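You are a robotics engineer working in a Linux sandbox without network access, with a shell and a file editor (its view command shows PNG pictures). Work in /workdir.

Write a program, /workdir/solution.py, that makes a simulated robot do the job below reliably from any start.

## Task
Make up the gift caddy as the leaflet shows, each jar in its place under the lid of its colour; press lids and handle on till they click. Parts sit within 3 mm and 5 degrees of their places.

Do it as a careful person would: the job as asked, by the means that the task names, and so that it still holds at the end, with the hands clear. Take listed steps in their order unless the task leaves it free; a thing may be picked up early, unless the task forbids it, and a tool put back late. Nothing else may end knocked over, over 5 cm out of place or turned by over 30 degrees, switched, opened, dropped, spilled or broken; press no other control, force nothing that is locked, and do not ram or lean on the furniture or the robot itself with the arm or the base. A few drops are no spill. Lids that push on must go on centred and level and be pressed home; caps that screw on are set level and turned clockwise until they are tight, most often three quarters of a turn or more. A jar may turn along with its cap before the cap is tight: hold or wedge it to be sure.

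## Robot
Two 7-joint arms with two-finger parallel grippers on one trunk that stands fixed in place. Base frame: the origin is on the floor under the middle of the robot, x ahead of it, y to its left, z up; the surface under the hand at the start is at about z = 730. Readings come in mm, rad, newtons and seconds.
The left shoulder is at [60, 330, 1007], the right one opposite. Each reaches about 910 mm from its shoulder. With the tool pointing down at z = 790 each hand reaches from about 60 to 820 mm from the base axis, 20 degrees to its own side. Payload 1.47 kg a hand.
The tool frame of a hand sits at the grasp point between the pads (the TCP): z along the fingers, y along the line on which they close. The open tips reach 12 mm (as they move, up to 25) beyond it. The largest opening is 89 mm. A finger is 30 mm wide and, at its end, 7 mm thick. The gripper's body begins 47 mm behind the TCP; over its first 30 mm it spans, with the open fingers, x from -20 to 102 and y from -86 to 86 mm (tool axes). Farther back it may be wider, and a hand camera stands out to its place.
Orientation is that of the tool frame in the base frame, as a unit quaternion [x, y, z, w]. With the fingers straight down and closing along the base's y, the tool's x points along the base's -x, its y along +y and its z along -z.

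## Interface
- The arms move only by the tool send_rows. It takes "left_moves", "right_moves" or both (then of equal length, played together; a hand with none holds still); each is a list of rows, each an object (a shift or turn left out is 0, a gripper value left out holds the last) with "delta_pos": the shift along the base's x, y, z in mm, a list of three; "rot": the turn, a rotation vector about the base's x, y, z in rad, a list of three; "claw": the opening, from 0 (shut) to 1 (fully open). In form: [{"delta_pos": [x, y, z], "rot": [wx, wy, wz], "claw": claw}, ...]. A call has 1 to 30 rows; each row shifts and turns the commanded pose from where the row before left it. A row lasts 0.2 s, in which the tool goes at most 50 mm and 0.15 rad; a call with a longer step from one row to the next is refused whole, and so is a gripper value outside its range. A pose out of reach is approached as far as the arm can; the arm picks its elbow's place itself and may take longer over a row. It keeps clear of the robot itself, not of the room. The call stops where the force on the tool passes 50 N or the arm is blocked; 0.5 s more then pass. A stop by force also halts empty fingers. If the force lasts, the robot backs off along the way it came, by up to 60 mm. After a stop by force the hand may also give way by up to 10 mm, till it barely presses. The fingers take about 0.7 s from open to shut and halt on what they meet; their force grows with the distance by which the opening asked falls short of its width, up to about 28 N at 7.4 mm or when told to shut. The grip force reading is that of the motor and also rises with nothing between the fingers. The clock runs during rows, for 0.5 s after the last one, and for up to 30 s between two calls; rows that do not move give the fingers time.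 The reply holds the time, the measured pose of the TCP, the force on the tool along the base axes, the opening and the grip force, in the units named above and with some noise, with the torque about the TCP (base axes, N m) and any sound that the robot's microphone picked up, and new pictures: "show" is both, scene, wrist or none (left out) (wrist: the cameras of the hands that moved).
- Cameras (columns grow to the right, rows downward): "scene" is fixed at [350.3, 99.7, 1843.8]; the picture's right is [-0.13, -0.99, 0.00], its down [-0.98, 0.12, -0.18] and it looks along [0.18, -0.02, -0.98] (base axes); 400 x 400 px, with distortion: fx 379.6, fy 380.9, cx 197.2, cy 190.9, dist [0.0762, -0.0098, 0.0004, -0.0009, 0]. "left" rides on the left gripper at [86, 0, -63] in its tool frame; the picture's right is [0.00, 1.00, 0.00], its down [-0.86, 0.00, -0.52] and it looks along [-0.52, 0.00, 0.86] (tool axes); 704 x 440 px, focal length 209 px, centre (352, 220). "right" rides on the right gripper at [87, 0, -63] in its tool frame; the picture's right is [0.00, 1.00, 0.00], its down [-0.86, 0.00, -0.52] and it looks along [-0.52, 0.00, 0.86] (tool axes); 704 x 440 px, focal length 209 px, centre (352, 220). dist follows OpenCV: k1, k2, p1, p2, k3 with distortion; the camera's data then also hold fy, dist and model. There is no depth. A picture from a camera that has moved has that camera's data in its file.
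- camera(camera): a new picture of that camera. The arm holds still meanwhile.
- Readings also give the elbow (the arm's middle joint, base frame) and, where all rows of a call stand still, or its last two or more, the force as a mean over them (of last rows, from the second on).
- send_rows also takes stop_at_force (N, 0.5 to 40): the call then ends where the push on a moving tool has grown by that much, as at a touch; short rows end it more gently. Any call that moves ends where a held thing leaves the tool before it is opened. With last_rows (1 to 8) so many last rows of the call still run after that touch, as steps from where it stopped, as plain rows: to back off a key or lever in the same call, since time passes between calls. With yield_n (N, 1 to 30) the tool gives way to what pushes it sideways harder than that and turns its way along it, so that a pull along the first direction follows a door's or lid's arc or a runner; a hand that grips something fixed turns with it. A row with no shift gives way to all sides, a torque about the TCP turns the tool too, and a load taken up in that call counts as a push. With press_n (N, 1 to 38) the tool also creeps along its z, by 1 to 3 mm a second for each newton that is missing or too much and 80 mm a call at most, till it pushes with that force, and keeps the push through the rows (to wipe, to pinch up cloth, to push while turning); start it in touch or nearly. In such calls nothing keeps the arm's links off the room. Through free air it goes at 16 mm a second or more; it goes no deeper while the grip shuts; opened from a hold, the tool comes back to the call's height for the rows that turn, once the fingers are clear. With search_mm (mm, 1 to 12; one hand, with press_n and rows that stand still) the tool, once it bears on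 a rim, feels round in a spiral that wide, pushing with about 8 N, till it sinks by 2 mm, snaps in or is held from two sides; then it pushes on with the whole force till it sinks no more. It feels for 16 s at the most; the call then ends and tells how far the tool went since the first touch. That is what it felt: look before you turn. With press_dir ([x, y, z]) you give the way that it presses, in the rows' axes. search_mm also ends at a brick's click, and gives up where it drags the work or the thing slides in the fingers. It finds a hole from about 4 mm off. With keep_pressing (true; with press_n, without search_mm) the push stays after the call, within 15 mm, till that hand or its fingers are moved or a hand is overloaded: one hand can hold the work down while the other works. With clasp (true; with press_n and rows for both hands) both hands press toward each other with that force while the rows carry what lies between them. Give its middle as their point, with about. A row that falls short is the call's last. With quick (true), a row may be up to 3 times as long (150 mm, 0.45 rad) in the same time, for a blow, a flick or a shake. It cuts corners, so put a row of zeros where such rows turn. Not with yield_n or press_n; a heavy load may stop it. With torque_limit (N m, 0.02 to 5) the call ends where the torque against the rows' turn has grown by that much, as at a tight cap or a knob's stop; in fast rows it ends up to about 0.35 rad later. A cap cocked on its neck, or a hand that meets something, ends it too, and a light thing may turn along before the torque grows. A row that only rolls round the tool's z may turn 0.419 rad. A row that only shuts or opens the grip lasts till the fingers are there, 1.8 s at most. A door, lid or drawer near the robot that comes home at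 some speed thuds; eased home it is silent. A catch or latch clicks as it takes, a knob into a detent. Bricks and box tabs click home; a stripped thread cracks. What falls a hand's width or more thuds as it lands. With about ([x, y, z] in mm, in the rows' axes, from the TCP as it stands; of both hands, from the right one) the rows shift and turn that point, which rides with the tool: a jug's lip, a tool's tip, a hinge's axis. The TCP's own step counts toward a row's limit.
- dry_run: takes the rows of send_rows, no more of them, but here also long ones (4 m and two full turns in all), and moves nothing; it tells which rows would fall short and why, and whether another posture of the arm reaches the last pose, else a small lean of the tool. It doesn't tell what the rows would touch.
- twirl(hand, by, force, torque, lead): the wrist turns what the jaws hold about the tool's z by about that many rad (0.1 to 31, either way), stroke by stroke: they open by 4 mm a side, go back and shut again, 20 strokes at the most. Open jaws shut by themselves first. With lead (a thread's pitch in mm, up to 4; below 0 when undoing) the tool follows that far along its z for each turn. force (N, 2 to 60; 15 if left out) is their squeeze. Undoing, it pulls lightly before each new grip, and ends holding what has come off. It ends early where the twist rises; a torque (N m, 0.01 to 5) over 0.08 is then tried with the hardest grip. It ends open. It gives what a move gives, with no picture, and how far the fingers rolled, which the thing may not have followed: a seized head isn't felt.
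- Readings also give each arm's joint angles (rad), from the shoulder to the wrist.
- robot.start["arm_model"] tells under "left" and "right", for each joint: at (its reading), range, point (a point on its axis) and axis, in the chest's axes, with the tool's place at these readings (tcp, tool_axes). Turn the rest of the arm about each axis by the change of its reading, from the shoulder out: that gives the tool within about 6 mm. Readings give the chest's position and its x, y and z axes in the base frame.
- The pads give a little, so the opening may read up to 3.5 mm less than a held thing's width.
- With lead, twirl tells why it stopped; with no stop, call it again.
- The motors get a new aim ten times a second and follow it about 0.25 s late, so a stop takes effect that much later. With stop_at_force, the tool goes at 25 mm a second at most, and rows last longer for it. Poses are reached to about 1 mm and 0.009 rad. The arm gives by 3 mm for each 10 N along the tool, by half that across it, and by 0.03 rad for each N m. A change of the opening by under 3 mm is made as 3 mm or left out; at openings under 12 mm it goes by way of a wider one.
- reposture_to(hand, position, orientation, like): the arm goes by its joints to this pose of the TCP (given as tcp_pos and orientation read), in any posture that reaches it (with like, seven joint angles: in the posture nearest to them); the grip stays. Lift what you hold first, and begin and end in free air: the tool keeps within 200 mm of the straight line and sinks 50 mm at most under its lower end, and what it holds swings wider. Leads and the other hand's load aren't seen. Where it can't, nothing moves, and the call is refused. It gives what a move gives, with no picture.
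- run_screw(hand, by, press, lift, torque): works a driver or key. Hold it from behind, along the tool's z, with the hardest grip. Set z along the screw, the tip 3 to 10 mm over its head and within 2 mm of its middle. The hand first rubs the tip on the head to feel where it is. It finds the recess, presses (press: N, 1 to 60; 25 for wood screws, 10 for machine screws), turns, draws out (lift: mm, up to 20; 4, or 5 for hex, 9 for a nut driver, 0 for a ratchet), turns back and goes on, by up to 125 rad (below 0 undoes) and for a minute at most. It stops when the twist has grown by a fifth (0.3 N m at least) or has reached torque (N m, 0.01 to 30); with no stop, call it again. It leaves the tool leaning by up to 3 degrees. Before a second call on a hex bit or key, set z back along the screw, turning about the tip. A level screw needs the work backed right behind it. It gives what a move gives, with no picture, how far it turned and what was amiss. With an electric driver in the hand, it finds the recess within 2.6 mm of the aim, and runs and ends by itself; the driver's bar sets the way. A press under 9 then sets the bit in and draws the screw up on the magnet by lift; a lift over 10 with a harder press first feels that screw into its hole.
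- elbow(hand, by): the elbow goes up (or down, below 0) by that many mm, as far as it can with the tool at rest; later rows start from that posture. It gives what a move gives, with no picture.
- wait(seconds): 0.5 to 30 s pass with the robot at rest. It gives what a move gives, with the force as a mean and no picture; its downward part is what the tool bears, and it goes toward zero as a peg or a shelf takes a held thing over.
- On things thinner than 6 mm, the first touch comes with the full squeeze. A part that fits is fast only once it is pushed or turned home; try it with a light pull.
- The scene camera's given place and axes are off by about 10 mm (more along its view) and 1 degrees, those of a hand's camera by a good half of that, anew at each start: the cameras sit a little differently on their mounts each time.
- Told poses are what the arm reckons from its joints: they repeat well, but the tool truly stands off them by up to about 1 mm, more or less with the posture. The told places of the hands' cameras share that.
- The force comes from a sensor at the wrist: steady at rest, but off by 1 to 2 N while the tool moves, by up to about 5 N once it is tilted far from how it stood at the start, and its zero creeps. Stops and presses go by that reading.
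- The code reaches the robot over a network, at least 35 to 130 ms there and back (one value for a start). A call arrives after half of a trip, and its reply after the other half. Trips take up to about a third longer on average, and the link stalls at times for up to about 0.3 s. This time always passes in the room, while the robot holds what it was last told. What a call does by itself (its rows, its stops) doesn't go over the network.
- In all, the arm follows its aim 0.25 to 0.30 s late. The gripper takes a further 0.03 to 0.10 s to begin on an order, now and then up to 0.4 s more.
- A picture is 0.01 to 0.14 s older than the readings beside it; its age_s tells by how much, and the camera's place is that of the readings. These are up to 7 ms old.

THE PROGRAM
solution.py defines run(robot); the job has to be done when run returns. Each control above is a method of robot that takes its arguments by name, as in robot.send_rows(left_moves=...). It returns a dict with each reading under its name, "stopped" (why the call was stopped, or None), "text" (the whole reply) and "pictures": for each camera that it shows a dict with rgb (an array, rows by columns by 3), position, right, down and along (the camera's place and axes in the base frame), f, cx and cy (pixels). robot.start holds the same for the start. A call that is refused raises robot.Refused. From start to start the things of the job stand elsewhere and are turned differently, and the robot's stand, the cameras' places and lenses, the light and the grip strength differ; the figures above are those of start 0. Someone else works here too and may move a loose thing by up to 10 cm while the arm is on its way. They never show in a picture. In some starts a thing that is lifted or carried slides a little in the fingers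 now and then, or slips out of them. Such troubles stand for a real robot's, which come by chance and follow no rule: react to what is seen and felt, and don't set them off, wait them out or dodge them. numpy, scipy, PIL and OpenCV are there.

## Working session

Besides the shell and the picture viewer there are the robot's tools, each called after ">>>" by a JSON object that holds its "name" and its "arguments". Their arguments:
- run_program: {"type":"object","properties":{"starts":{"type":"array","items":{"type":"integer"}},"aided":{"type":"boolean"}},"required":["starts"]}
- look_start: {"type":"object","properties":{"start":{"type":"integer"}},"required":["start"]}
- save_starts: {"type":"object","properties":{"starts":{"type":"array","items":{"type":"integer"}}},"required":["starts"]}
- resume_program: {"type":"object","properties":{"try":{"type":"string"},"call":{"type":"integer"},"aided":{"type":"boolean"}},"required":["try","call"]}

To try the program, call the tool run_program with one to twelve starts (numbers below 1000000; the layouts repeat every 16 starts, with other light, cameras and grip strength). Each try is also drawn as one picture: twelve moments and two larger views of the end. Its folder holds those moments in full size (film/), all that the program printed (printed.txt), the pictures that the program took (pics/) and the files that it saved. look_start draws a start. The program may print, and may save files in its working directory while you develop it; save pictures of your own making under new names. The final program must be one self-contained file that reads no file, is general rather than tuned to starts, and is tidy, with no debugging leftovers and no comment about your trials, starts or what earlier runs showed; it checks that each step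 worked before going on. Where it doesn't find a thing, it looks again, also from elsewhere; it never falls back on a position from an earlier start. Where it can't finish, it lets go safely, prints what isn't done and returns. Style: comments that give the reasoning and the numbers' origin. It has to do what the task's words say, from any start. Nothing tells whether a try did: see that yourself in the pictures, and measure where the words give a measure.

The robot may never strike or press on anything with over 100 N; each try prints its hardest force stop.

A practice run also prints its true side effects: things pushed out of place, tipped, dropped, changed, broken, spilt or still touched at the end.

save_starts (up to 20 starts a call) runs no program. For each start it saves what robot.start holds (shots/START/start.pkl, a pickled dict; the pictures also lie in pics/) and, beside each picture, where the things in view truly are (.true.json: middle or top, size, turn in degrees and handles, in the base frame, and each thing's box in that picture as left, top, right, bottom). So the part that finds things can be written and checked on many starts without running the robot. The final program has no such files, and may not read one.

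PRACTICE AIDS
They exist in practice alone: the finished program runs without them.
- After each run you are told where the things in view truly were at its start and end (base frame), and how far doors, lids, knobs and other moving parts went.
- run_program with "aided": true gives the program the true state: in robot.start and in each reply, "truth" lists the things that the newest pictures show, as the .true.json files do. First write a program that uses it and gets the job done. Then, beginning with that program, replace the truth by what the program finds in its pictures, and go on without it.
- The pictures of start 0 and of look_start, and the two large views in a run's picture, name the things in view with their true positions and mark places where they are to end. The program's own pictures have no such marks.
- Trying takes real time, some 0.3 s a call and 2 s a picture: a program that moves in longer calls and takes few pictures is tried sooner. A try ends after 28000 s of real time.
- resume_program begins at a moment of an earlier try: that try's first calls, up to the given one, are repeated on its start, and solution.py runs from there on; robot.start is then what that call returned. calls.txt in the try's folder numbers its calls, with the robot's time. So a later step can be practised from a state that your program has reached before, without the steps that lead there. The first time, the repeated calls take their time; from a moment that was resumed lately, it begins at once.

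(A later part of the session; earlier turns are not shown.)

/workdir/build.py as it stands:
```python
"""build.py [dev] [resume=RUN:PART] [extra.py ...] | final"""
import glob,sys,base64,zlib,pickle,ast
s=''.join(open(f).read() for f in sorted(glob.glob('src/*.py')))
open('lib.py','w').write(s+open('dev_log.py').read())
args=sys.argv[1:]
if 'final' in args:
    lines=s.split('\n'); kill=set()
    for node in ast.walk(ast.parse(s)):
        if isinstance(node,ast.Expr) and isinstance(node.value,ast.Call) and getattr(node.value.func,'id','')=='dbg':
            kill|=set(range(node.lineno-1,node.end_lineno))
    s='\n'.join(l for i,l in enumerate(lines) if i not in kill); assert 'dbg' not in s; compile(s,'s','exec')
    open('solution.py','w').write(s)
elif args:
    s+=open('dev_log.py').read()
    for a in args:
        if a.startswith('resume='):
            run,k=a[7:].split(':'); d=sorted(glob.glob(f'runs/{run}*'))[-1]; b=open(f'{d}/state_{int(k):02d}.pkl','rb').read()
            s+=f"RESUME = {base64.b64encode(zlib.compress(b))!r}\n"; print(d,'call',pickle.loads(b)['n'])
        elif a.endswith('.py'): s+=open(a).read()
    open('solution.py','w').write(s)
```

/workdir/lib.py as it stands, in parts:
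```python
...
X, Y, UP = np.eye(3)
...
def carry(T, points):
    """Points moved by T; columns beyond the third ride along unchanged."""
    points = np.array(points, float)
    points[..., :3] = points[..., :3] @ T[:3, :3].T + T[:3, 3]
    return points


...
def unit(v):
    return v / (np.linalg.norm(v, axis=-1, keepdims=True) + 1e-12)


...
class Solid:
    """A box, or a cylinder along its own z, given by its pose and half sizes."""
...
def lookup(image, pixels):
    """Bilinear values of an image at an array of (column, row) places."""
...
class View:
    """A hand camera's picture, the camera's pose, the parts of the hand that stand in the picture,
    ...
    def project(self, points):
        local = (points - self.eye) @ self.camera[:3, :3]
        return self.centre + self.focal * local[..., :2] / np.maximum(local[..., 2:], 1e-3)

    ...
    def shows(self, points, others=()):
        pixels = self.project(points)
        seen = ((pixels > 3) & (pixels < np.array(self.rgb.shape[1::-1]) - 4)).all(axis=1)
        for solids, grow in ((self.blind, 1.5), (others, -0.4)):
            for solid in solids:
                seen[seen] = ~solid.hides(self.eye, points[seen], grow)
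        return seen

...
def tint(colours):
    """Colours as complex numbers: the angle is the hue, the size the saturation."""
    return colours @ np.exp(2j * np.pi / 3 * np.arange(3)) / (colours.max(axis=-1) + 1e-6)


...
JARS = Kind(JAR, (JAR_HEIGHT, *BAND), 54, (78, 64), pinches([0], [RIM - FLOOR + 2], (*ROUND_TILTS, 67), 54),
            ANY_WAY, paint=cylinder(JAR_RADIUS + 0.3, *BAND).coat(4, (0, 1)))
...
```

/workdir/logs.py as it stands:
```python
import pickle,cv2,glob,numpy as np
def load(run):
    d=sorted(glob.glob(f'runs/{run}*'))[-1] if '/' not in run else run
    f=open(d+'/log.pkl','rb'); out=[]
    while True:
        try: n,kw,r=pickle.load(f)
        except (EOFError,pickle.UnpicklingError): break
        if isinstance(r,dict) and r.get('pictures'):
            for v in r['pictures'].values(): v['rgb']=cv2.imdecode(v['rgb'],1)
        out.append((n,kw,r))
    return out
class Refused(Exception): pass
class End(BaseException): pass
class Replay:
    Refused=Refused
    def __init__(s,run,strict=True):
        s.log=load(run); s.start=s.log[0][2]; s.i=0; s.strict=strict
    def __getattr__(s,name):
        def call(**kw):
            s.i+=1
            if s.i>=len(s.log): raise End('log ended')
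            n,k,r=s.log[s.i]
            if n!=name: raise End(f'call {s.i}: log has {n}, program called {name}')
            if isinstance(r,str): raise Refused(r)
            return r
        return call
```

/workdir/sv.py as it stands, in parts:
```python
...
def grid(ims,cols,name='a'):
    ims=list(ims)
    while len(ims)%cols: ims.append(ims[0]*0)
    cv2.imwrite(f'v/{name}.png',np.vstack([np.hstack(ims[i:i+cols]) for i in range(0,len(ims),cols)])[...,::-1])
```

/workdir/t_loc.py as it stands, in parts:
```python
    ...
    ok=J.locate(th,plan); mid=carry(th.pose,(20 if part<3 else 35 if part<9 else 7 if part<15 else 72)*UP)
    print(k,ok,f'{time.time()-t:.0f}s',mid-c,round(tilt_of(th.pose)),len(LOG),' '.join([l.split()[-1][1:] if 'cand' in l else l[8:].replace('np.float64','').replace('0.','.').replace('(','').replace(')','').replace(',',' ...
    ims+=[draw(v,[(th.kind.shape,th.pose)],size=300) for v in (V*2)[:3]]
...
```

```bash
cd /workdir && sed -n 315,326p src/90_job.py; cat src/35_kit.py src/50_vision.py; cat t_lying.py dv.py sv.py; ls runs | tail -20
```

```text
        grasp, kind = inverse(thing.local), thing.kind
        puts = easiest(arm, [goal @ turn for turn in kind.turns], grasp, kind.gaps[1], self.obstacles(arm), 6, spare=0)
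        puts.sort(key=lambda put: put[0] + np.linalg.norm(turn_between(thing.pose, put[1])) / 2)
        for _, T in puts:
            above = drawn_in(arm, shifted(T, (TABLE + height - T[2, 3]) * UP - back * T[:3, 0]) @ grasp)
            way = self.way_to(arm, above, [T @ grasp])
            if way:
                self.travel(arm, way)
                return inverse(goal) @ T
        raise Trouble(f"the {thing.name} can't be brought to its place")

    def in_hand(self, arm, views):


# ---------------------------------------------------------------- the kit
# Each thing's frame has its origin in the middle of its underside, z up. Flat parts and the handle
# run along their x. The caddy's x points away from its card pocket. Sizes are measured on the parts.

TABLE = 730.0
STAND_FLOOR = 4.0       # dividers, card and handle wait in stands, this far above the table


def plate(length, thick, height, notches=(), from_top=True, printed=()):
    """A flat part on edge; each notch is 5 mm wide and reaches half way through its height."""
    a, b = length / 2, thick / 2
    ends = [-a] + [x + side * 2.5 for x in notches for side in (-1, 1)] + [a]
    cut, whole = (height, 0) if from_top else (0, height)
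    edges = [line((x, -b, z), (x, b, z), spacing=1) for x in (-a, a) for z in (0, height)]
    for y in (-b, b):
        edges += [line((-a, y, cut), (-a, y, whole), (a, y, whole), (a, y, cut))]
        edges += [line((x0, y, cut), (x1, y, cut)) for x0, x1 in zip(ends[::2], ends[1::2])]
        edges += [line((x, y, cut), (x, y, height / 2)) for x in ends[1:-1]]
    return Shape([box((-a, a), (-b, b), (0, height))], edges + list(printed))


def block(x, y, z):
    """A box with all its edges."""
    posts = [line((i, j, z[0]), (i, j, z[1])) for i in x for j in y]
    return Shape([box(x, y, z)], posts + [rectangle(x, y, level) for level in z])


LONG_DIVIDER = plate(210, 4, 40, (-36, 36))
SHORT_DIVIDER = plate(138, 4, 40, (0,), from_top=False)
RACK = Shape([box((-65, 65), (-55, 55), (-STAND_FLOOR, 0))]
             + [box((s * 40, s * 62), (-52, 52), (0, 14)) for s in (1, -1)], [rectangle((-65, 65), (-55, 55), -2)])
RACK_SLOTS = (LONG_DIVIDER, pose((0, 40, 0))), (SHORT_DIVIDER, pose()), (SHORT_DIVIDER, pose((0, -40, 0)))
CARD = plate(70, 3, 68)                         # printed on its -y face
CARD_STAND = block((-30, 30), (-12, 12), (-STAND_FLOOR, 14.5))

FLOOR, RIM = 6.0, 46.0                          # heights of the caddy's floor and of its walls
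SOCKET_Y, SOCKET_TOP = 123.0, 40.0
POCKET_FLOOR, POCKET_TOP = 4.0, 20.0
CADDY = Shape(
    [box((-76, 76), (-112, 112), (0, FLOOR))]
    + [box((s * 70, s * 76), (-112, 112), (0, RIM)) for s in (1, -1)]
    + [box((-76, 76), (s * 106, s * 112), (0, RIM)) for s in (1, -1)]
    + [box((-11, 11), (s * 112, s * 134), (0, SOCKET_TOP)) for s in (1, -1)]
    + [box((-84, -81), (-40, 40), (0, POCKET_TOP))],
    [rectangle((-76, 76), (-112, 112), RIM), rectangle((-70, 70), (-106, 106), RIM),
     rectangle((-76, 76), (-112, 112), 0, spacing=6)]
    + [line((x, y, 0), (x, y, RIM)) for x in (-76, 76) for y in (-112, 112)]
    + [line((-11, s * 112, SOCKET_TOP), (-11, s * 134, SOCKET_TOP), (11, s * 134, SOCKET_TOP),
            (11, s * 112, SOCKET_TOP)) for s in (1, -1)]
    + [circle(5.8, SOCKET_TOP, y=s * SOCKET_Y) for s in (1, -1)])

JAR_RADIUS, JAR_HEIGHT = 27.2, 70.0
BAND = (31.0, 56.5)                             # the coloured label round the clear jar
LYING_JAR = Shape([cylinder(JAR_RADIUS, 0, 58), cylinder(24.3, 58, JAR_HEIGHT)],
                  [circle(JAR_RADIUS, z) for z in BAND] + [rod(JAR_RADIUS, (0, 0, BAND[0]), (0, 0, BAND[1]))],
                  [cylinder(JAR_RADIUS, BAND[0], BAND[1] - 0.5)])
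# Its clear rim shows only from above.
JAR = Shape(LYING_JAR.solids, [LYING_JAR.edges, circle(24.3, JAR_HEIGHT, spacing=2)], LYING_JAR.opaque)

# A lid is 58 by 14 mm; its edges are rounded, so its outline lies a little inside that.
LID_HEIGHT = 14.0
LID = Shape([cylinder(28.2, 0, 13)], [circle(28.8, 12.8, spacing=2), circle(28.3, 0)])

BAR = 135.5                                     # height of the handle's grip


def bow(bend=34.5, wire=4.8):
    """The handle's two bent rods, each from a foot up and over to the grip."""
    arc = [(SOCKET_Y - bend + bend * np.cos(a), 0, BAR - bend + bend * np.sin(a)) for a in np.linspace(0, np.pi / 2, 5)]
    half = np.array([(SOCKET_Y, 0, 0), *arc, (43, 0, BAR)])
    sides = half, half * (-1, 1, 1)
    solids = [tube(wire, a, b) for side in sides for a, b in zip(side, side[1:])]
    edges = [rod(wire, *side) for side in sides] + [circle(wire, 0, x=side[0, 0], spacing=1.5) for side in sides]
    return Shape(solids, edges)


HANDLE = bow() + block((-43, 43), (-7.7, 7.7), (BAR - 7.7, BAR + 7.7))
HANDLE_STAND = Shape(
    [box((-140, 140), (-15, 15), (-STAND_FLOOR, 0))] + [tube(12, (x, 0, 0), (x, 0, 35.5)) for x in (-123, 123)],
    [rectangle((-140, 140), (-15, 15), -2)] + [circle(11.8, 35.5, x=x) for x in (-123, 123)])

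# The leaflet's board stands in its frame's x-z plane and leans back with it.
LEAFLET = Shape([box((-213, 213), (-3, 8), (0, 480))], [line((-210, 0, 300), (-210, 0, 4), (210, 0, 4), (210, 0, 300))])


# ---------------------------------------------------------------- pictures and edge fitting

def lookup(image, pixels):
    """Bilinear values of an image at an array of (column, row) places."""
    flat = pixels.reshape(-1, 2).astype(np.float32)
    # remap takes a table with fewer than 32767 rows and columns.
    table = np.resize(flat, (len(flat) // 512 + 1, 512, 2))
    values = cv2.remap(image, table, None, cv2.INTER_LINEAR, borderMode=cv2.BORDER_REPLICATE)
    return values.reshape(-1, *image.shape[2:])[:len(flat)].reshape(*pixels.shape[:-1], *image.shape[2:])


class View:
    """A hand camera's picture, the camera's pose, the parts of the hand that stand in the picture,
    and the colour that the bare table has for this camera."""

    def __init__(self, picture, camera, blind=(), white=None):
        self.rgb, self.camera, self.blind, self.white = picture["rgb"], camera, list(blind), white
        self.focal = picture["f"]
        # The told centre counts from the picture's corner, array indices from the first pixel's middle.
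        self.centre = np.array([picture["cx"], picture["cy"]]) - 0.5
        self.smooth = cv2.GaussianBlur(self.rgb.astype(np.float32), (0, 0), 0.6)

    @property
    def eye(self):
        return self.camera[:3, 3]

    def project(self, points):
        local = (points - self.eye) @ self.camera[:3, :3]
        return self.centre + self.focal * local[..., :2] / np.maximum(local[..., 2:], 1e-3)

    def rays(self, pixels):
        """Unit rays through pixels, in the camera's own axes."""
        return unit(np.c_[(pixels - self.centre) / self.focal, np.ones(len(pixels))])

    def shows(self, points, others=()):
        pixels = self.project(points)
        seen = ((pixels > 3) & (pixels < np.array(self.rgb.shape[1::-1]) - 4)).all(axis=1)
        for solids, grow in ((self.blind, 1.5), (others, -0.4)):
            for solid in solids:
                seen[seen] = ~solid.hides(self.eye, points[seen], grow)
        return seen

    def depths(self, solids):
        """How far each pixel sees until it meets one of the solids; 2 m at the most."""
        rows, columns = self.rgb.shape[:2]
        ends = carry(self.camera, 2000 * self.rays(np.mgrid[2:rows:4, 2:columns:4][::-1].reshape(2, -1).T))
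        depths = 2000 * np.min([solid.entry(self.eye, ends, 1.5) for solid in solids], axis=0).astype(np.float32)
        return cv2.resize(cv2.erode(depths.reshape(rows // 4, -1), None), (columns, rows), interpolation=cv2.INTER_NEAREST)

    def clear(self):
        """1 at each pixel that the hand leaves free; 0 at the others and round the border."""
        return np.pad(self.depths(self.blind)[1:-1, 1:-1] == 2000, 1).astype(np.float32)

    def outline(self, edges, T):
        """Where the rows of an edge table lie for this view (base frame), and their directions."""
        points, ways, radii = carry(T, edges[:, :3]), edges[:, 3:6] @ T[:3, :3].T, edges[:, 6:]
        across = np.cross(ways, points - self.eye)
        sight = 1 - (radii / np.linalg.norm(across, axis=1, keepdims=True)) ** 2
        # A rod that is seen end-on has no outline along it; such rows get no direction.
        return points + radii * unit(across) / np.sqrt(np.maximum(sight, 0.1)), ways * (sight > 0.1)


def nudge(freedom, amounts):
    """A small change of pose along the named freedoms (mm, degrees)."""
    change = dict.fromkeys(("x", "y", "z", "roll", "pitch", "yaw"), 0.0)
    change.update(zip(freedom, amounts))
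    values = np.array(list(change.values()))
    return pose(values[:3], Rotation.from_rotvec(np.radians(values[3:])).as_matrix())


PROFILE_STEP = 0.5      # pixels
FAINT_EDGE = 0.035      # change of colour per pixel, as a share of the brightness, that counts half


def edge_profiles(shape, T, views, freedom, others, width):
    """For each visible edge point: how strong an edge the picture shows at each offset across
    it, and how many pixels it moves that way per unit of each freedom."""
    offsets = np.arange(-width, width + 0.1, PROFILE_STEP)
    solids = [solid.placed(T) for solid in shape.opaque] + list(others)
    strengths, slopes = [np.zeros((0, len(offsets) - 2))], [np.zeros((0, len(freedom)))]
    for view in views:
        points, ways = view.outline(shape.edges, T)
        along = view.project(points + ways) - view.project(points)
        # An edge seen nearly end-on covers too few pixels to count.
        seen = view.shows(points, solids) & (np.linalg.norm(along, axis=1) > 0.2)
        if not seen.any():
            continue
        pixels, along = view.project(points[seen]), unit(along[seen])
        normals = along[:, ::-1] * (1, -1)
        across = pixels[:, None] + offsets[:, None] * normals[:, None]
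        colours = sum(lookup(view.smooth, across + step * along[:, None]) for step in (-1, 0, 1)) / 3
        change = np.linalg.norm(colours[:, 2:] - colours[:, :-2], axis=2) / (2 * PROFILE_STEP)
        strengths.append(change / (np.linalg.norm(colours, axis=2).mean(axis=1, keepdims=True) + 60))
        moved = [view.project(view.outline(shape.edges[seen], T @ nudge(freedom, step))[0])
                 for step in 0.1 * np.eye(len(freedom))]
        slopes.append(np.array([((m - pixels) * normals).sum(axis=1) / 0.1 for m in moved]).T)
    return np.vstack(strengths), np.vstack(slopes)


def best_on_grid(strengths, slopes, spans):
    """The change of pose, each freedom within its span, that lays the most points on edges."""
    pace = np.sqrt((slopes ** 2).mean(axis=0)) + 1e-6
    # Steps of about 0.8 pixels, but no more than some 10000 trials in all.
    most = int(10000 ** (1 / len(spans))) // 2
    counts = np.clip(np.ceil(spans * pace / 0.8), 1, most).astype(int)
    trials = np.array(list(itertools.product(*[np.linspace(-s, s, 2 * n + 1) for s, n in zip(spans, counts)])))
    thin = slice(None, None, len(slopes) // 500 + 1)
    scores = strengths[thin] / (strengths[thin] + FAINT_EDGE)
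    columns = np.rint(trials @ slopes[thin].T / PROFILE_STEP).astype(int) + scores.shape[1] // 2
    total = scores[np.arange(len(scores)), np.clip(columns, 0, scores.shape[1] - 1)].mean(axis=1)
    # Of two equally good poses take the one nearer the guess.
    return trials[np.argmax(total - 0.01 * ((trials / spans) ** 2).sum(axis=1))]


def nearest_peaks(strengths):
    """Offset (pixels) and trust (0 to 1) of the edge that lies nearest the middle of each profile."""
    left, mid, right = strengths[:, :-2], strengths[:, 1:-1], strengths[:, 2:]
    offsets = (np.arange(mid.shape[1]) - mid.shape[1] // 2) * PROFILE_STEP
    trust = (mid >= left) * (mid > right) * mid ** 2 / (mid ** 2 + FAINT_EDGE ** 2)
    pick = np.arange(len(mid)), np.argmax(trust / (1 + offsets ** 2), axis=1)
    summit = (right - left) / (2 * (2 * mid - left - right) + 1e-9) * PROFILE_STEP
    return np.where(trust[pick] > 0, offsets[pick[1]] + summit[pick], 0), trust[pick]


def fit(shape, T, views, spans, others=()):
    """Lays a shape's edges on the pictures' edges. spans tells, by freedom in the shape's own
    frame, how far the pose may be off. Gives the pose and its support: the share of the edges
    in view that the pictures bear out, 0 if too little is in view."""
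    freedom, spans = list(spans), np.array(list(spans.values()), float)
    strengths, slopes = edge_profiles(shape, T, views, freedom, others, 2)
    if len(slopes) < 12:
        return T, 0.0
    width = min(40, int(np.percentile(np.abs(slopes) @ spans, 90)) + 2)
    amounts = best_on_grid(*edge_profiles(shape, T, views, freedom, others, width), spans)
    for tolerance in (1.0, 0.7, 0.5, 0.5):
        strengths, slopes = edge_profiles(shape, T @ nudge(freedom, amounts), views, freedom, others, 3)
        if len(slopes) < 12:
            return T, 0.0
        offsets, trust = nearest_peaks(strengths)
        weights = trust / (1 + (offsets / tolerance) ** 2) ** 2
        # A freedom that the pictures hardly show stays near the guess.
        hold = 4 / spans ** 2
        normal = slopes.T @ (slopes * weights[:, None]) + np.diag(hold)
        amounts = amounts + np.linalg.solve(normal, slopes.T @ (weights * offsets) - hold * amounts)
    return T @ nudge(freedom, amounts), float(np.mean(trust * (np.abs(offsets) < 0.8)))
"""collect lying jars from the logs"""
from dv import *
import sys
lib.dbg=lambda *a,**k:None
out=[]
for d in sorted(sum((glob.glob(f'runs/{p}*') for p in sys.argv[2:]),[])):
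    run=d[5:]
    try: J,L=job_at(run,3)
    except Exception: continue
    seen={}
    for i,l in enumerate(L):
        if l and isinstance(l[2],dict) and l[2].get('pictures') and i>0:
            for t in l[2].get('truth') or []:
                if 'cracker' in t['name'] and 755<=t['centre'][2]<=758: seen.setdefault((t['name'].split()[0],*np.round(np.array(t['centre'][:2])/1).tolist()),[]).append(i)
    for (c,x,y),idx in seen.items():
        m=np.array([x,y,757.]); V=[view_at(J,L,i) for i in idx]; V=[v for v in V if v.shows(m[None]).all() and np.linalg.norm(v.eye-m)<480]
        if len(V)<2: continue
        V=V[:5]; S=Silhouette(JARS.paint,c,V,[box((0,1),(0,1),(0,1))],[]); T=S.search(m[:2]-60,m[:2]+60)[0]
        F=T@pose(43.75*UP); G,s=fit(LYING_JAR.moved(pose(-43.75*UP)),F,V,TUMBLING); T=G@pose(-43.75*UP)
        T=min((T,T@JARS.fallen.flip),key=lambda T:np.linalg.norm(carry(T,35*UP)-m)); T=JARS.fallen.face_up(T)
        e=np.linalg.norm(carry(T,35*UP)-m); print(run,c,len(V),round(s,2),round(e,1),flush=True)
        if e<6: out.append((run,c,T,[(dict(rgb=v.rgb,f=v.focal,cx=v.centre[0]+.5,cy=v.centre[1]+.5),v.camera,[(s.T,s.half,s.is_round) for s in v.blind],v.white) for v in V]))
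pickle.dump(out,open(f'tmp/lying{sys.argv[1]}.pkl','wb'))
import logs,pickle,glob,numpy as np,lib
from sv import *
np.set_printoptions(precision=1,suppress=True,linewidth=190)
lib.dbg=lambda *a,**k: print('   dbg',*a)
class R:
    Refused=Exception
def job_at(run,part,call=None):
    d=sorted(glob.glob(f'runs/{run}*'))[-1]; L=logs.load(d); st=pickle.load(open(f'{d}/state_{part:02d}.pkl','rb'))
    r=R(); r.start=dict(L[0][2],**st['start']); off=0
    if L[0][2]['t']>1:
        r.start['pictures']={h: dict(position=[0,0,0],right=X,down=Y,along=UP) for h in('left','right')}
        off=min(pickle.load(open(f,'rb'))['n'] for f in glob.glob(d+'/state_*'))
    J=Job(r); lib._restore(J,st); L=[None]*off+L
    for a in J.arms:
        if a.white is None and not off: a.white=white_of([view_at(J,L,i) for i in [i for i in range(1,45) if isinstance(L[i][2],dict) and list(L[i][2].get('pictures') or ())==[a.side]][:7]])
    for a in J.arms: a.read(L[call or st['n']][2])
    return J,L
def view_at(J,L,i):
    r=L[i][2]
    for a in J.arms: a.read(r)
    a=[a for a in J.arms if a.side in r['pictures']][0]
    return a.view(r['pictures'][a.side],a.pose,J.other(a).hand())
def rows(L,i,side='left'):
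    p=np.array(L[i-1][2][side+'_tcp_pos']); print('from',p)
    for row in L[i][1][side+'_moves']:
        p=p+row.get('delta_pos',0); print(p,np.degrees(row.get('rot',0)))
    r=L[i][2]; print('->',r[side+'_tcp_pos'],r[side+'_force'],r[side+'_joint angles'],r[side+'_elbow'],r['stopped'])
KINDS=dict(jar=JARS,lid=LIDS,card=CARDS,handle=HANDLES,caddy=CADDIES)
def fits(run,key):
    d=sorted(glob.glob(f'runs/{run}*'))[-1]; L=logs.load(d); f=open(d+'/fits.pkl','rb'); out=[]
    off=0 if L[0][2]['t']<1 else min(pickle.load(open(g,'rb'))['n'] for g in glob.glob(d+'/state_*'))
    while True:
        try: r=pickle.load(f)
        except EOFError: break
        if not r['name'].endswith(key): continue
        r['views']=[View(L[n-off][2]['pictures'][side],cam,[Solid(*b) for b in blind]) for n,side,cam,blind in r['views'] if not r.update(n=n)]
        r['others']=[Solid(*b) for b in r['others']]; r['run']=run
        k=key.replace('jar','cracker'); h=dict(caddy=23,divider=20,cracker=35,lid=7,card=34,handle=72)[k]; r['mid']=np.array([-4*(k=='caddy'),0,h])
        c=[t for t in r['truth'] if k in t['name'] and (key not in('jar','lid') or r['name'].split()[0] in t['name'])]
        r['true']=min(c,key=lambda t:np.linalg.norm(carry(r['T'],r['mid'])-t['centre'])) if c else None
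        out.append(r)
    return out
def redo(r,shape,spans=None):
    frame=r['T'] if r['frame'] is None else r['frame']; local=inverse(frame)@r['T']
    T,s=fit(shape.moved(local),frame,r['views'],spans or r['spans'],r['others']); T=T@local
    return T,s,(carry(T,r['mid'])-r['true']['centre'] if r['true'] else np.full(3,np.nan))
def world(s):
    st=pickle.load(open(f'tmp/world{s}.pkl','rb')); r=R(); r.start=dict(st['first'],pictures={h: dict(position=[0,0,0],right=X,down=Y,along=UP) for h in('left','right')})
    J=Job(r); lib._restore(J,st)
    for a in J.arms: a.pose,a.joints,a.opening=a.rest,a.rest_joints,88.8
    return J
import logs,pickle,glob,numpy as np
from lib import *
RUNS={s:(f'010_start{s}' if s<3 else f'011_start{s}') for s in range(15)}
def tool_of(r,h): return pose(r[h+'_tcp_pos'],Rotation.from_quat(r[h+'_orientation']).as_matrix())
def cam_of(p): return pose(p['position'],Rotation.from_matrix(np.array([p['right'],p['down'],p['along']]).T).as_matrix())
def survey(s):
    L=logs.load(RUNS[s]); out={'left':[],'right':[]}; T={}
    for n,kw,r in L:
        for t in r.get('truth') or []: T[t['name']+(str(int(t['centre'][0])) if 'short' in t['name'] else '')]=t
        if n=='camera':
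            h=kw['camera']
            if h!='scene': out[h].append((r['pictures'][h],tool_of(last,h)))
        else: last=r
    return out,T,L[0][2]
def views(s,per_view=False):
    C=pickle.load(open('cal.pkl','rb')); o,T,st=survey(s); V={}
    for h in o:
        mount,pts,cams=C[s,h]
        V[h]=[View(p,c if per_view else t@mount,[b.placed(t) for b in fingers(88.8)+HAND_BODY[:1]]) for (p,t),c in zip(o[h],cams)]
    return V,T
def strength(view,edges,T,solids):
    p,w=view.outline(edges,T); ok=view.shows(p,solids)
    if not ok.any(): return np.zeros(0)
    p,w=p[ok],w[ok]; px=view.project(p); a=unit(view.project(p+w)-px); n=a[:,::-1]*(1,-1)
    c1,c2=lookup(view.smooth,px+.5*n),lookup(view.smooth,px-.5*n); g=np.linalg.norm(c1-c2,axis=1)/(np.linalg.norm(c1+c2,axis=1)/2+60)
    return g/(g+.05)
def true_pose(t):
    n=t['name']; c=np.array(t['centre']); yaw=t['yaw']
    if 'caddy' in n:
        T=standing(c[0],c[1],730,yaw+90); return shifted(T,4*T[:3,0])
    return standing(c[0],c[1],t['foot_top_z'][0],yaw)
def snap(run,name,k=0,opening=60):
    C=pickle.load(open('cal.pkl','rb')); p=pickle.load(open(sorted(glob.glob(f'runs/{run}*/snap*_{name}.pkl'))[k],'rb'))
    t=pose(p['tcp'],Rotation.from_quat(p['quat']).as_matrix()); v=View(p,t@C[0,p['hand']][0],[b.placed(t) for b in fingers(opening)+HAND_BODY[:1]]); v.tool=t
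    return v
def draw(v,items,sc=4,pad=25,size=None,others=(),gain=.75,dots=True):
    P=np.vstack([v.project(v.outline(sh.edges,T)[0]) for sh,T in items]); lo=np.clip(P.min(0)-pad,0,None).astype(int); hi=np.minimum(P.max(0)+pad,(704,440)).astype(int)
    if (hi-lo).min()<5: return np.zeros((size or 100,size or 100,3),np.uint8)
    if size: sc=size/(hi-lo).max()
    im=cv2.resize((255*(v.rgb[lo[1]:hi[1],lo[0]:hi[0]]/255.)**gain).astype(np.uint8),None,fx=sc,fy=sc,interpolation=cv2.INTER_CUBIC)
    for sh,T in items if dots else []:
        p=v.outline(sh.edges,T)[0]; ok=v.shows(p,sh.at(T)+list(others))
        for q in (v.project(p[ok])-lo+.5)*sc-.5: cv2.circle(im,tuple((q*16).astype(int)),14,(0,255,255),-1,cv2.LINE_AA,4)
    if size: im=cv2.copyMakeBorder(im[:size,:size],0,max(0,size-im.shape[0]),0,max(0,size-im.shape[1]),0)
    return im
def grid(ims,cols,name='a'):
    ims=list(ims)
    while len(ims)%cols: ims.append(ims[0]*0)
    cv2.imwrite(f'v/{name}.png',np.vstack([np.hstack(ims[i:i+cols]) for i in range(0,len(ims),cols)])[...,::-1])
020_start27
020_start28
020_start30
021_start19
021_start21
021_start28
021_start30
022_start16
022_start17
022_start20
022_start25
022_start28
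022_start29
022_start30
022_start32
023_start20
023_start25
023_start33
023_start34
023_start35
```

```bash
cd /workdir && python build.py && sed -i "s/if l and isinstance(l\[2\],dict) and l\[2\].get('pictures') and i>0:/if l and isinstance(l[2],dict) and l[2].get('pictures') and 'left_tcp_pos' in l[2] and i>0 and list(l[2]['pictures'])!=['scene']:/" t_lying.py && (time python t_lying.py b 019 020 021 022) 2>&1 | tail -20; cat dev_log.py; cat x_drop.py; cat tl.py ev.py
```

```text
019_start25 red 5 0.7 1.1
020_start17 yellow 2 0.77 2.2
022_start17 blue 4 0.67 1.5
022_start28 yellow 3 0.68 2.5
022_start28 yellow 2 0.04 82.4

real	0m23.743s
user	0m23.333s
sys	0m1.107s


# ---- DEV ONLY: log every call
import pickle as _pk, time as _tm
_S = dict(t=0, truth=[], n=0, f=None)
def dbg(*a, truth=None, loud=False):
    s = ' '.join(str(x) for x in a)
    if truth and _S['truth']:
        thing, T = truth; key = thing.name.split()[-1].replace('jar', 'cracker')
        c = [t for t in _S['truth'] if key in t['name'] and (thing.colour in (None, 'pale') or key == 'handle' or thing.colour in t['name'])]
        h = dict(caddy=23, divider=20, cracker=35, lid=7, card=34, handle=72)[key]
        mid = carry(T, (-4 * (key == 'caddy'), 0, h))
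        if c:
            t = min(c, key=lambda t: np.linalg.norm(mid - t['centre'])); s += f"  ERR {mid - t['centre']}"
    if _S['f'] is None: _S['f'] = open('dbg.txt', 'w')
    print(f"{_S['n']:3d} {_S['t']:5.0f} {s}", file=_S['f'], flush=True)
    if s.startswith('cpu'): print(f"{_S['n']} t{_S['t']:.0f} {s[:150]}")
class _Logged:
    def __init__(s, robot):
        s._r = robot; s.Refused = robot.Refused; s.start = robot.start; s._f = open('log.pkl', 'wb'); s._put('start', {}, robot.start)
    def _put(s, name, kw, r):
        if isinstance(r, dict) and r.get('pictures'):
            r = dict(r, pictures={k: dict(v, rgb=cv2.imencode('.png', v['rgb'])[1]) for k, v in r['pictures'].items()})
        _pk.dump((name, kw, r), s._f); s._f.flush()
    def __getattr__(s, name):
        f = getattr(s._r, name)
        def call(**kw):
            _S['n'] += 1
            try: r = f(**kw)
            except s.Refused as e:
                s._put(name, kw, 'REFUSED ' + str(e)); dbg('   REFUSED', name, str(e)[:200], loud=True); raise
            s._put(name, kw, r); _S['t'] = r.get('t', _S['t'])
            if r.get('pictures') and r.get('truth'): _S['truth'] = r['truth']
            if r.get('stopped') and 'changed by' not in r['stopped']: dbg('   [stop]', r['stopped'][:150], loud=True)
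            if r.get('heard'): dbg('   [heard]', r['heard'], loud=r['heard'] != 'snap')
            return r
        return call
RESUME = None
def _state(job):
    own = {id(x): i for i, x in enumerate(job.arms + [job.caddy] + job.parts)}
    return dict(n=_S['n'], mounts=[a.mount for a in job.arms], idle=[a.idle_force for a in job.arms], white=[a.white for a in job.arms],
                things=[(own.get(id(t.parent)), t.local) for t in [job.caddy] + job.parts],
                fixtures=[(s.T, s.half, s.is_round) for s in job.fixtures + job.ground[1:]], room=(job.ground[0].corner, job.ground[0].room.clip(0, 60).round().astype(np.uint8)),
                start={k: v for k, v in job.arms[0].robot.start.items() if k in ('arm_model', 'chest position', 'chest axes')})
def _restore(job, st):
    own = job.arms + [job.caddy] + job.parts
    for a, m, f in zip(job.arms, st['mounts'], st['idle']): a.mount, a.idle_force = m, f
    for a, w in zip(job.arms, st.get('white', ())): a.white = w
    for t, (p, l) in zip(own[2:], st['things']): t.parent, t.local = None if p is None else own[p], l
    S = [Solid(*x) for x in st['fixtures']]; c = Clutter.__new__(Clutter); c.corner, c.room = st['room'][0], np.where(st['room'][1] == 60, 80, st['room'][1]).astype(np.float32)
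    job.fixtures, job.ground = S[:-2], [c, S[-1]]; job.add_wall(S[-2])
_look = Table.look
def _tagged(job, arm):
    v = _look(job, arm); v.n, v.side = _S['n'], arm.side; return v
Table.look = _tagged
def _record(job, thing, views, spans, frame, T):
    plain = lambda S: [(s.T, s.half, s.is_round) for s in S]
    with open(_S.get('fits', 'fits.pkl'), 'ab') as f:
        _pk.dump(dict(name=thing.name, T=T, frame=frame, spans=spans, held=thing.parent in job.arms, placed=thing.parent is job.caddy, others=plain(job.solids(thing)),
                      views=[(v.n, v.side, v.camera, plain(v.blind)) for v in views if hasattr(v, 'n')], truth=_S['truth']), f)
_fitted = Table.fitted
def _recorded(job, thing, views, spans, frame=None, guess=None, kind=None):
    if guess is None: _record(job, thing, views, spans, frame, thing.pose)
    return _fitted(job, thing, views, spans, frame, guess, kind)
Table.fitted = _recorded
_persist = Job.persist
def _saving(job, step, *how):
    if step == job.install:
        part = how[0]
        if RESUME and part.parent is job.caddy: return
        if 'fits' not in _S: _pk.dump(_state(job), open(f'state_{job.parts.index(part):02d}.pkl', 'wb'))
    return _persist(job, step, *how)
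Job.persist = _saving
_run = run
def run(robot):
    np.set_printoptions(precision=1, suppress=True, linewidth=170, sign=' ')
    t = _tm.process_time()
    robot = _Logged(robot)
    if RESUME:
        import base64, zlib
        st = _pk.loads(zlib.decompress(base64.b64decode(RESUME))); _S['n'] = st['n']
        robot.start = dict(robot.start, **st['start'])
        robot.start['pictures'] = {h: dict(position=[0, 0, 0], right=X, down=Y, along=UP) for h in ('left', 'right')}
        Job.survey = lambda job: _restore(job, st)
    job = Job(robot); job.run()
    if _S['truth']:
        r = robot.camera(camera='scene'); _pk.dump(r.get('truth'), open('end_truth.pkl', 'wb'))
    dbg('cpu', round(_tm.process_time() - t), loud=True)

# ---- DEV ONLY: let things fall on purpose, to practise the recovery
_send = Arm.send
_dropped = set()
def _dropping(arm, rows, **o):
    t = arm.load
    if t and not o and len(rows) > 5 and t.name not in _dropped and any(k in t.name for k in DROP) and 'rot' in rows[0] and abs(t.pose[2, 3] - t.origin[2, 3]) < 20:
        _dropped.add(t.name)
        rng = np.random.default_rng(int(abs(arm.mount[:3, 3].sum()) * 1e4) + len(_dropped))
        k = int(rng.integers(*ROWS))
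        rows = [dict(r) for r in rows[:k + 1]]; rows[-1]['claw'] = min(1, (arm.opening + 25) / 89)
        _send(arm, rows); _send(arm, [dict(delta_pos=[0, 0, 0])] * 2); r = _send(arm, [dict(claw=0)])
        dbg('   DROPPED', t.name, k, arm.opening, loud=True); arm.stopped = 'dropped'
        return r
    return _send(arm, rows, **o)
Arm.send = _dropping
_install = Job.install
def _limited(job, part):
    if job.parts.index(part) >= LAST: raise Impasse('enough')
    return _install(job, part)
Job.install = _limited
"""tl.py RUN: troubles in short"""
import glob,sys,re
for d in sorted(sum((glob.glob(f'runs/{p}*') for p in sys.argv[1:]),[])):
    out=[]
    for l in open(d+'/dbg.txt'):
        m=re.match(r'\s*(\d+)\s+(\d+)\s+(.*)',l)
        if not m: continue
        n,t,s=m.groups()
        if s.startswith('TROUBLE') and 'slipped' not in s: out.append(f'{n}:'+s[8:].replace('the ',''))
        elif 'slipped' in s: out.append(f'\n   {n}:SLIP '+s[12:].split(' slipped')[0])
        elif s.startswith('found'): out.append('F'+re.sub(r'\s+',' ',s[5:]))
        elif s.startswith(('shove','REFUSED','aside')): out.append(f'{n}:'+s[:20])
        elif s.startswith('[stop]') and not re.search('held thing|the force on|has grown',s): out.append(f'{n}:'+s[:90])
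        elif 'SLID' in s and 'hand 2' in s: out.append(f'{n}:slid')
    p=open(d+'/printed.txt').read().strip().split('\n')
    print(d[5:],'; '.join(out).replace('; \n','\n'),'|',*[x[:90] for x in p])
"""ev.py RUN...: deviations (caddy frame) of the end state from end_truth.pkl"""
import glob,sys,pickle,numpy as np,os
CELLS = dict(red=(36, 72), yellow=(36, 0), green=(36, -72), pink=(-36, 72), blue=(-36, 0), orange=(-36, -72))
def devs(T):
    c=[t for t in T if t['name']=='gift caddy']
    if not c: return None
    c=c[0]; items=[]
    a=np.radians(c['yaw']+90); R=np.array([[np.cos(a),-np.sin(a)],[np.sin(a),np.cos(a)]]); o=np.array(c['centre'][:2])+R@(4,0)
    for t in T:
        n=t['name']; p=(np.array(t['centre'][:2])-o)@R; z=t['centre'][2]
        if 'long' in n: w=(0,0,756)
        elif 'short' in n: w=(0,36*np.sign(p[1]),756)
        elif 'lid' in n: w=(*CELLS[n.split()[0]],803)
        elif 'jar' in n: w=(*CELLS[n.split()[0]],771)
        elif 'card' in n: w=(-78.5,0,768)
        elif 'handle' in n: w=(0,0,z)
        else: continue
        items.append((n[:3]+n.split()[-1][0],np.array(w,float),np.r_[p,z]-w))
    # the told yaw is rounded to a degree: refine it from the parts
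    A=[(w,d) for n,w,d in items if np.linalg.norm(d)<6]
    if len(A)>4:
        k=np.clip(sum(w[0]*d[1]-w[1]*d[0] for w,d in A)/sum(w[0]**2+w[1]**2 for w,d in A),-.009,.009)
        items=[(n,w,d-k*np.array([-w[1],w[0],0])) for n,w,d in items]
    return [(n,d) for n,w,d in items]
if __name__=='__main__':
  np.set_printoptions(precision=1,suppress=True)
  for d in sorted(sum((glob.glob(f'runs/{p}*') for p in sys.argv[1:]),[])):
    if not os.path.exists(d+'/end_truth.pkl'): continue
    D=devs(pickle.load(open(d+'/end_truth.pkl','rb')))
    if D is None: print(d[5:],'no caddy'); continue
    bad=[(n,x) for n,x in D if np.linalg.norm(x)>1.9 or abs(x[2])>1.4]
    print(d[5:],len(D),' '.join(f'{n}{x}' for n,x in bad[:5]),'...'*(len(bad)>5))
```

```bash
cd /workdir && cat > t_foot.py <<'E'
from dv import *
import sys
lib.dbg=lambda *a,**k:None
C=sum((pickle.load(open(f'tmp/lying{t}.pkl','rb')) for t in 'ab'),[])
def mk(V): return [View(p,c,[Solid(*b) for b in bl],w) for p,c,bl,w in V]
if __name__=='__main__':
    ims=[]
    for run,c,T,V in C:
        V=mk(V)
        for v in (V+V)[:3]:
            # rectified: along the axis, across the view
            ax=T[:3,2]; mid=carry(T,43.75*UP); n=unit(np.cross(ax,v.eye-mid))
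            a,b=np.meshgrid(np.arange(-60,60,.5),np.arange(-36,36,.5))
            P=mid+a[...,None]*ax+b[...,None]*n
            ims.append(lookup(v.rgb,v.project(P)))
    grid(ims,6)
E
python t_foot.py
```

```text
(no output)
```

View /workdir/v/a.png

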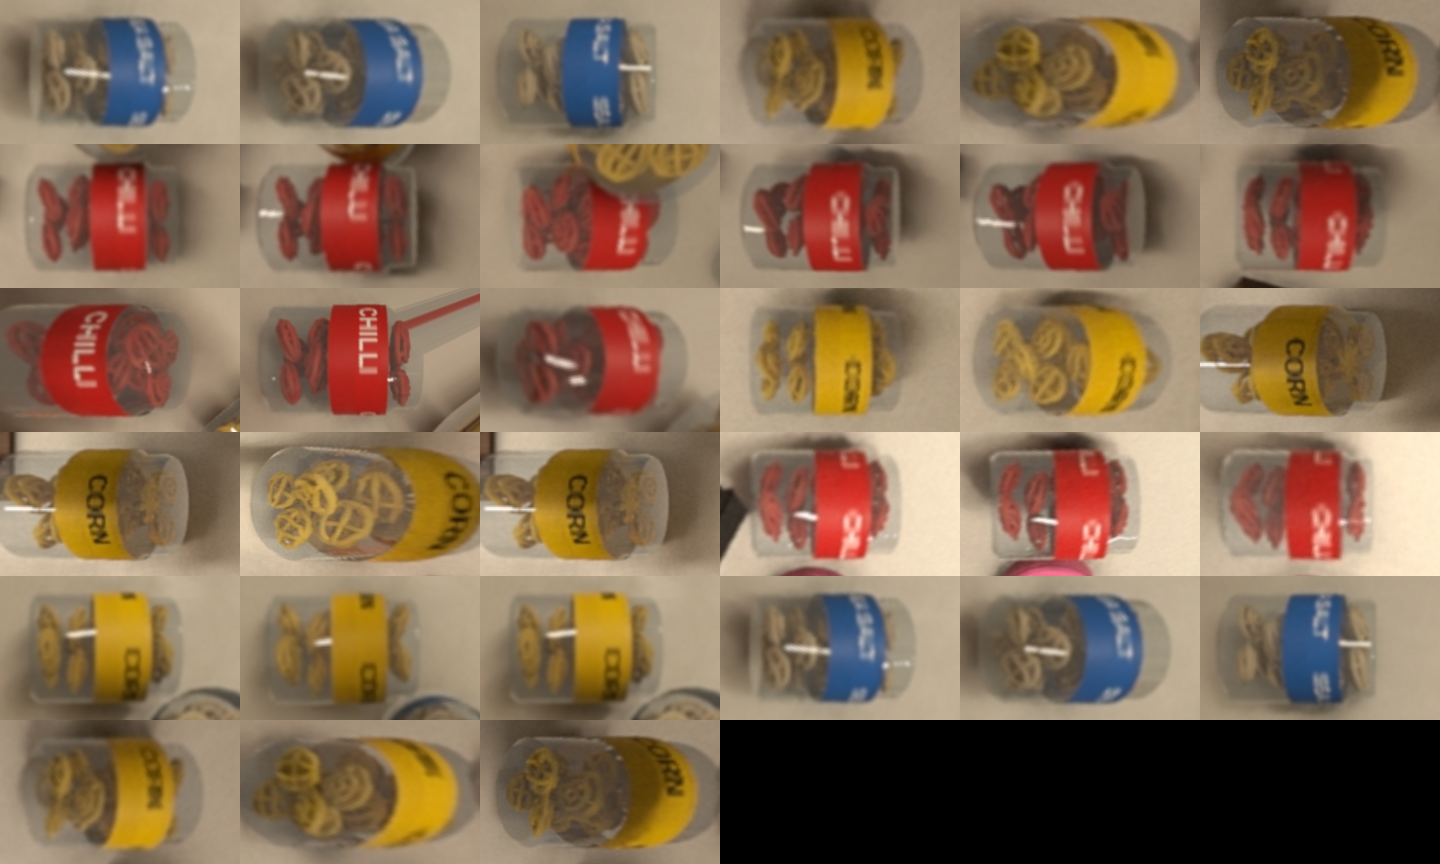

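```bash
cd /workdir && cat > t_tmp.py <<'E'
from t_foot import *
def cue(T,views,zs=(8,11,14)):
    spots=carry(T,list(itertools.product(range(-14,15,4),range(-14,15,4),zs)))
    sats=[np.where(v.shows(spots),np.abs(tint(lookup(v.smooth,v.project(spots))/v.white)),np.nan) for v in views]
    return np.nanmean(np.nanmin(sats,axis=0))
def cue2(T,views,zs=(8,11,14)):
    spots=carry(T,list(itertools.product(range(-14,15,4),range(-14,15,4),zs)))
    return min(np.abs(tint(lookup(v.smooth,v.project(spots))/v.white)).mean() for v in views if v.shows(spots).all())
for run,c,T,V in C:
    V=mk(V); F=T@JARS.fallen.flip
    print(run,c,len(V),'%.3f %.3f | %.3f %.3f'%(cue(T,V),cue(F,V),cue2(T,V),cue2(F,V)),' single',[('%.2f/%.2f'%(cue(T,[v]),cue(F,[v])),round(abs(unit(v.eye-T[:3,3])@T[:3,2]),1)) for v in V])
E
python t_tmp.py 2>&1 | sed 's/np.float64//g'
```

```text
/workdir/t_tmp.py:5: RuntimeWarning: All-NaN axis encountered
  return np.nanmean(np.nanmin(sats,axis=0))
022_start17 blue 4 0.094 0.027 | 0.118 0.028  single [('0.15/0.05', (0.1)), ('0.15/0.23', (0.4)), ('0.12/0.03', (0.3)), ('0.23/0.09', (0.9))]
022_start28 yellow 3 0.318 0.146 | 0.352 0.171  single [('0.37/0.17', (0.3)), ('0.43/0.64', (0.7)), ('0.35/0.67', (0.5))]
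023_start20 red 4 0.243 0.021 | 0.285 0.031  single [('0.31/0.04', (0.2)), ('0.28/0.10', (0.3)), ('0.36/0.11', (0.2)), ('0.34/0.03', (0.2))]
023_start20 red 4 0.182 0.018 | 0.258 0.031  single [('0.26/0.07', (0.3)), ('0.26/0.07', (0.4)), ('0.33/0.03', (0.0)), ('0.46/0.09', (0.7))]
023_start20 red 5 0.198 0.022 | 0.306 0.054  single [('0.53/0.05', (0.7)), ('0.33/0.03', (0.3)), ('0.31/0.22', (0.4)), ('0.32/0.08', (0.2)), ('0.47/0.17', (0.9))]
023_start25 yellow 3 0.238 0.051 | 0.337 0.073  single [('0.34/0.07', (0.1)), ('0.36/0.42', (0.4)), ('0.48/0.15', (0.6))]
023_start25 yellow 2 0.271 0.108 | 0.366 0.110  single [('0.45/0.11', (0.6)), ('0.37/0.56', (0.5))]
019_start25 red 5 0.213 0.033 | 0.246 0.034  single [('0.32/0.04', (0.1)), ('0.28/0.04', (0.1)), ('0.25/0.03', (0.3)), ('0.31/0.04', (0.1)), ('0.28/0.04', (0.1))]
020_start17 yellow 2 0.333 0.013 | 0.350 0.018  single [('0.37/0.02', (0.1)), ('0.35/0.02', (0.2))]
022_start17 blue 4 0.094 0.027 | 0.118 0.028  single [('0.15/0.05', (0.1)), ('0.15/0.23', (0.4)), ('0.12/0.03', (0.3)), ('0.23/0.09', (0.9))]
022_start28 yellow 3 0.318 0.146 | 0.352 0.171  single [('0.37/0.17', (0.3)), ('0.43/0.64', (0.7)), ('0.35/0.67', (0.5))]
```

```bash
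cd /workdir && python tl.py 023 | cut -c1-700; grep -n "DROPPED" -A8 runs/023_start33/dbg.txt | cut -c1-200 | head -40
```

```text
023_start20 
   107:SLIP red jar; F red jar 90 [ 715. 204. 756.] ERR [-0.5 -0.8 -0.3]; 114:aside yellow jar
   122:SLIP yellow jar; F yellow jar 90 [ 567. 92. 758.] ERR [ -1.9 -16.7 0.4]; 129:aside red jar; 143:aside orange jar
   152:SLIP orange jar; F orange jar 0 [ 379. 324. 730.] ERR [-0.3 -0.4 -0. ]; 199:yellow jar has been moved; F yellow jar 0 [430. -94. 730.] ERR [-0.3 0. 0. ]; 209:yellow jar has been moved; F yellow jar 0 [430. -94. 730.] ERR [ 0.1 0.3 0. ]; 217:yellow jar has been moved; F yellow jar 0 [430. -93. 730.] ERR [-0.2 0.5 0. ]; 225:yellow jar has been moved; F yellow jar 0 [430. -94. 730.] ERR [-0.2 0. -0. ]; 233:yellow jar has been moved; F yellow jar 0 [430. -93. 730.] ERR [-0.3 0.6 0. ]; 241:yellow jar has been moved | Stopped: the yellow jar has been moved. Not in place: yellow jar, green jar, pink jar, blu 243 t610 cpu 242
023_start25 
   106:SLIP red jar; F red jar 90 [ 515. 252. 755.] ERR [-0.2 -0.7 -0.5]; 111:aside red jar
   159:SLIP yellow jar; F yellow jar 92 [ 736. 566. 759.] ERR [ 2.8 18.3 0.1]; 164:aside yellow jar; 196:yellow jar has been moved | Stopped: can't find the yellow jar. Not in place: yellow jar, green jar, pink jar, blue ja 232 t563 cpu 99
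023_start33 
   103:SLIP red jar; F red jar 90 [ 862. 447. 758.] ERR [ 7.6 14.6 0.5]; 108:aside yellow jar
   118:SLIP yellow jar | Stopped: the left hand didn't get there: stopped (left hand): the held thing left the tool 121 t262 cpu 36
023_start34 
   131:SLIP red jar; F red jar 90 [ 607. 252. 757.] ERR [-0.9 0.7 0.2]; 152:aside yellow jar
   160:SLIP yellow jar; F yellow jar 90 [ 650. 351. 756.] ERR [ 1.4 1.3 -1.4]; 167:aside red jar; 170:red jar has been moved | Stopped: can't find the red jar. Not in place: red jar, yellow jar, green jar, pink jar, b 208 t516 cpu 132
023_start35 
   106:SLIP red jar; F red jar 90 [ 1026. 352. 757.] ERR [-0.9 0.9 -0.4]; 113:no hand can set red jar upright | Stopped: no hand can set the red jar upright. Not in place: red jar, yellow jar, green jar 115 t266 cpu 49
48:103   226    DROPPED red jar 5 0.0
49-103   226 TROUBLE the red jar slipped out of the fingers
50-103   226 find again red jar
51-108   236   candidate red jar [ 830.5  389.7  730. ] [ 0.  0.  1.] 0.33  ERR [ -8.5 -11.3   8. ]
52-108   236   scores [ 100.  100.   99.   99.   99.   98.]
53-108   236   candidate red jar [ 861.9  446.4  757. ] [-0.4 -0.9  0. ] 0.87  ERR [  7.3  14.1   0.5]
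54-108   236   candidate red jar [ 823.1  368.5  757.4] [ 0.4  0.9  0. ] 0.85  ERR [-0.3 -1.2  0.4]
55-108   236   candidate red jar [ 862.   446.5  757.3] [-0.4 -0.9  0. ] 0.86  ERR [  7.4  14.2   0.5]
56-108   236   candidate red jar [ 823.2  368.5  757.3] [ 0.4  0.9  0. ] 0.86  ERR [-0.2 -1.1  0.4]
--
71:118   258    DROPPED yellow jar 3 0.0
72-118   258 TROUBLE the yellow jar slipped out of the fingers
73-118   258 find again yellow jar
74-119   260    [stop] stopped (left hand): the held thing left the tool; the commanded pose is now the measured one
75-121   262 cpu 36
```

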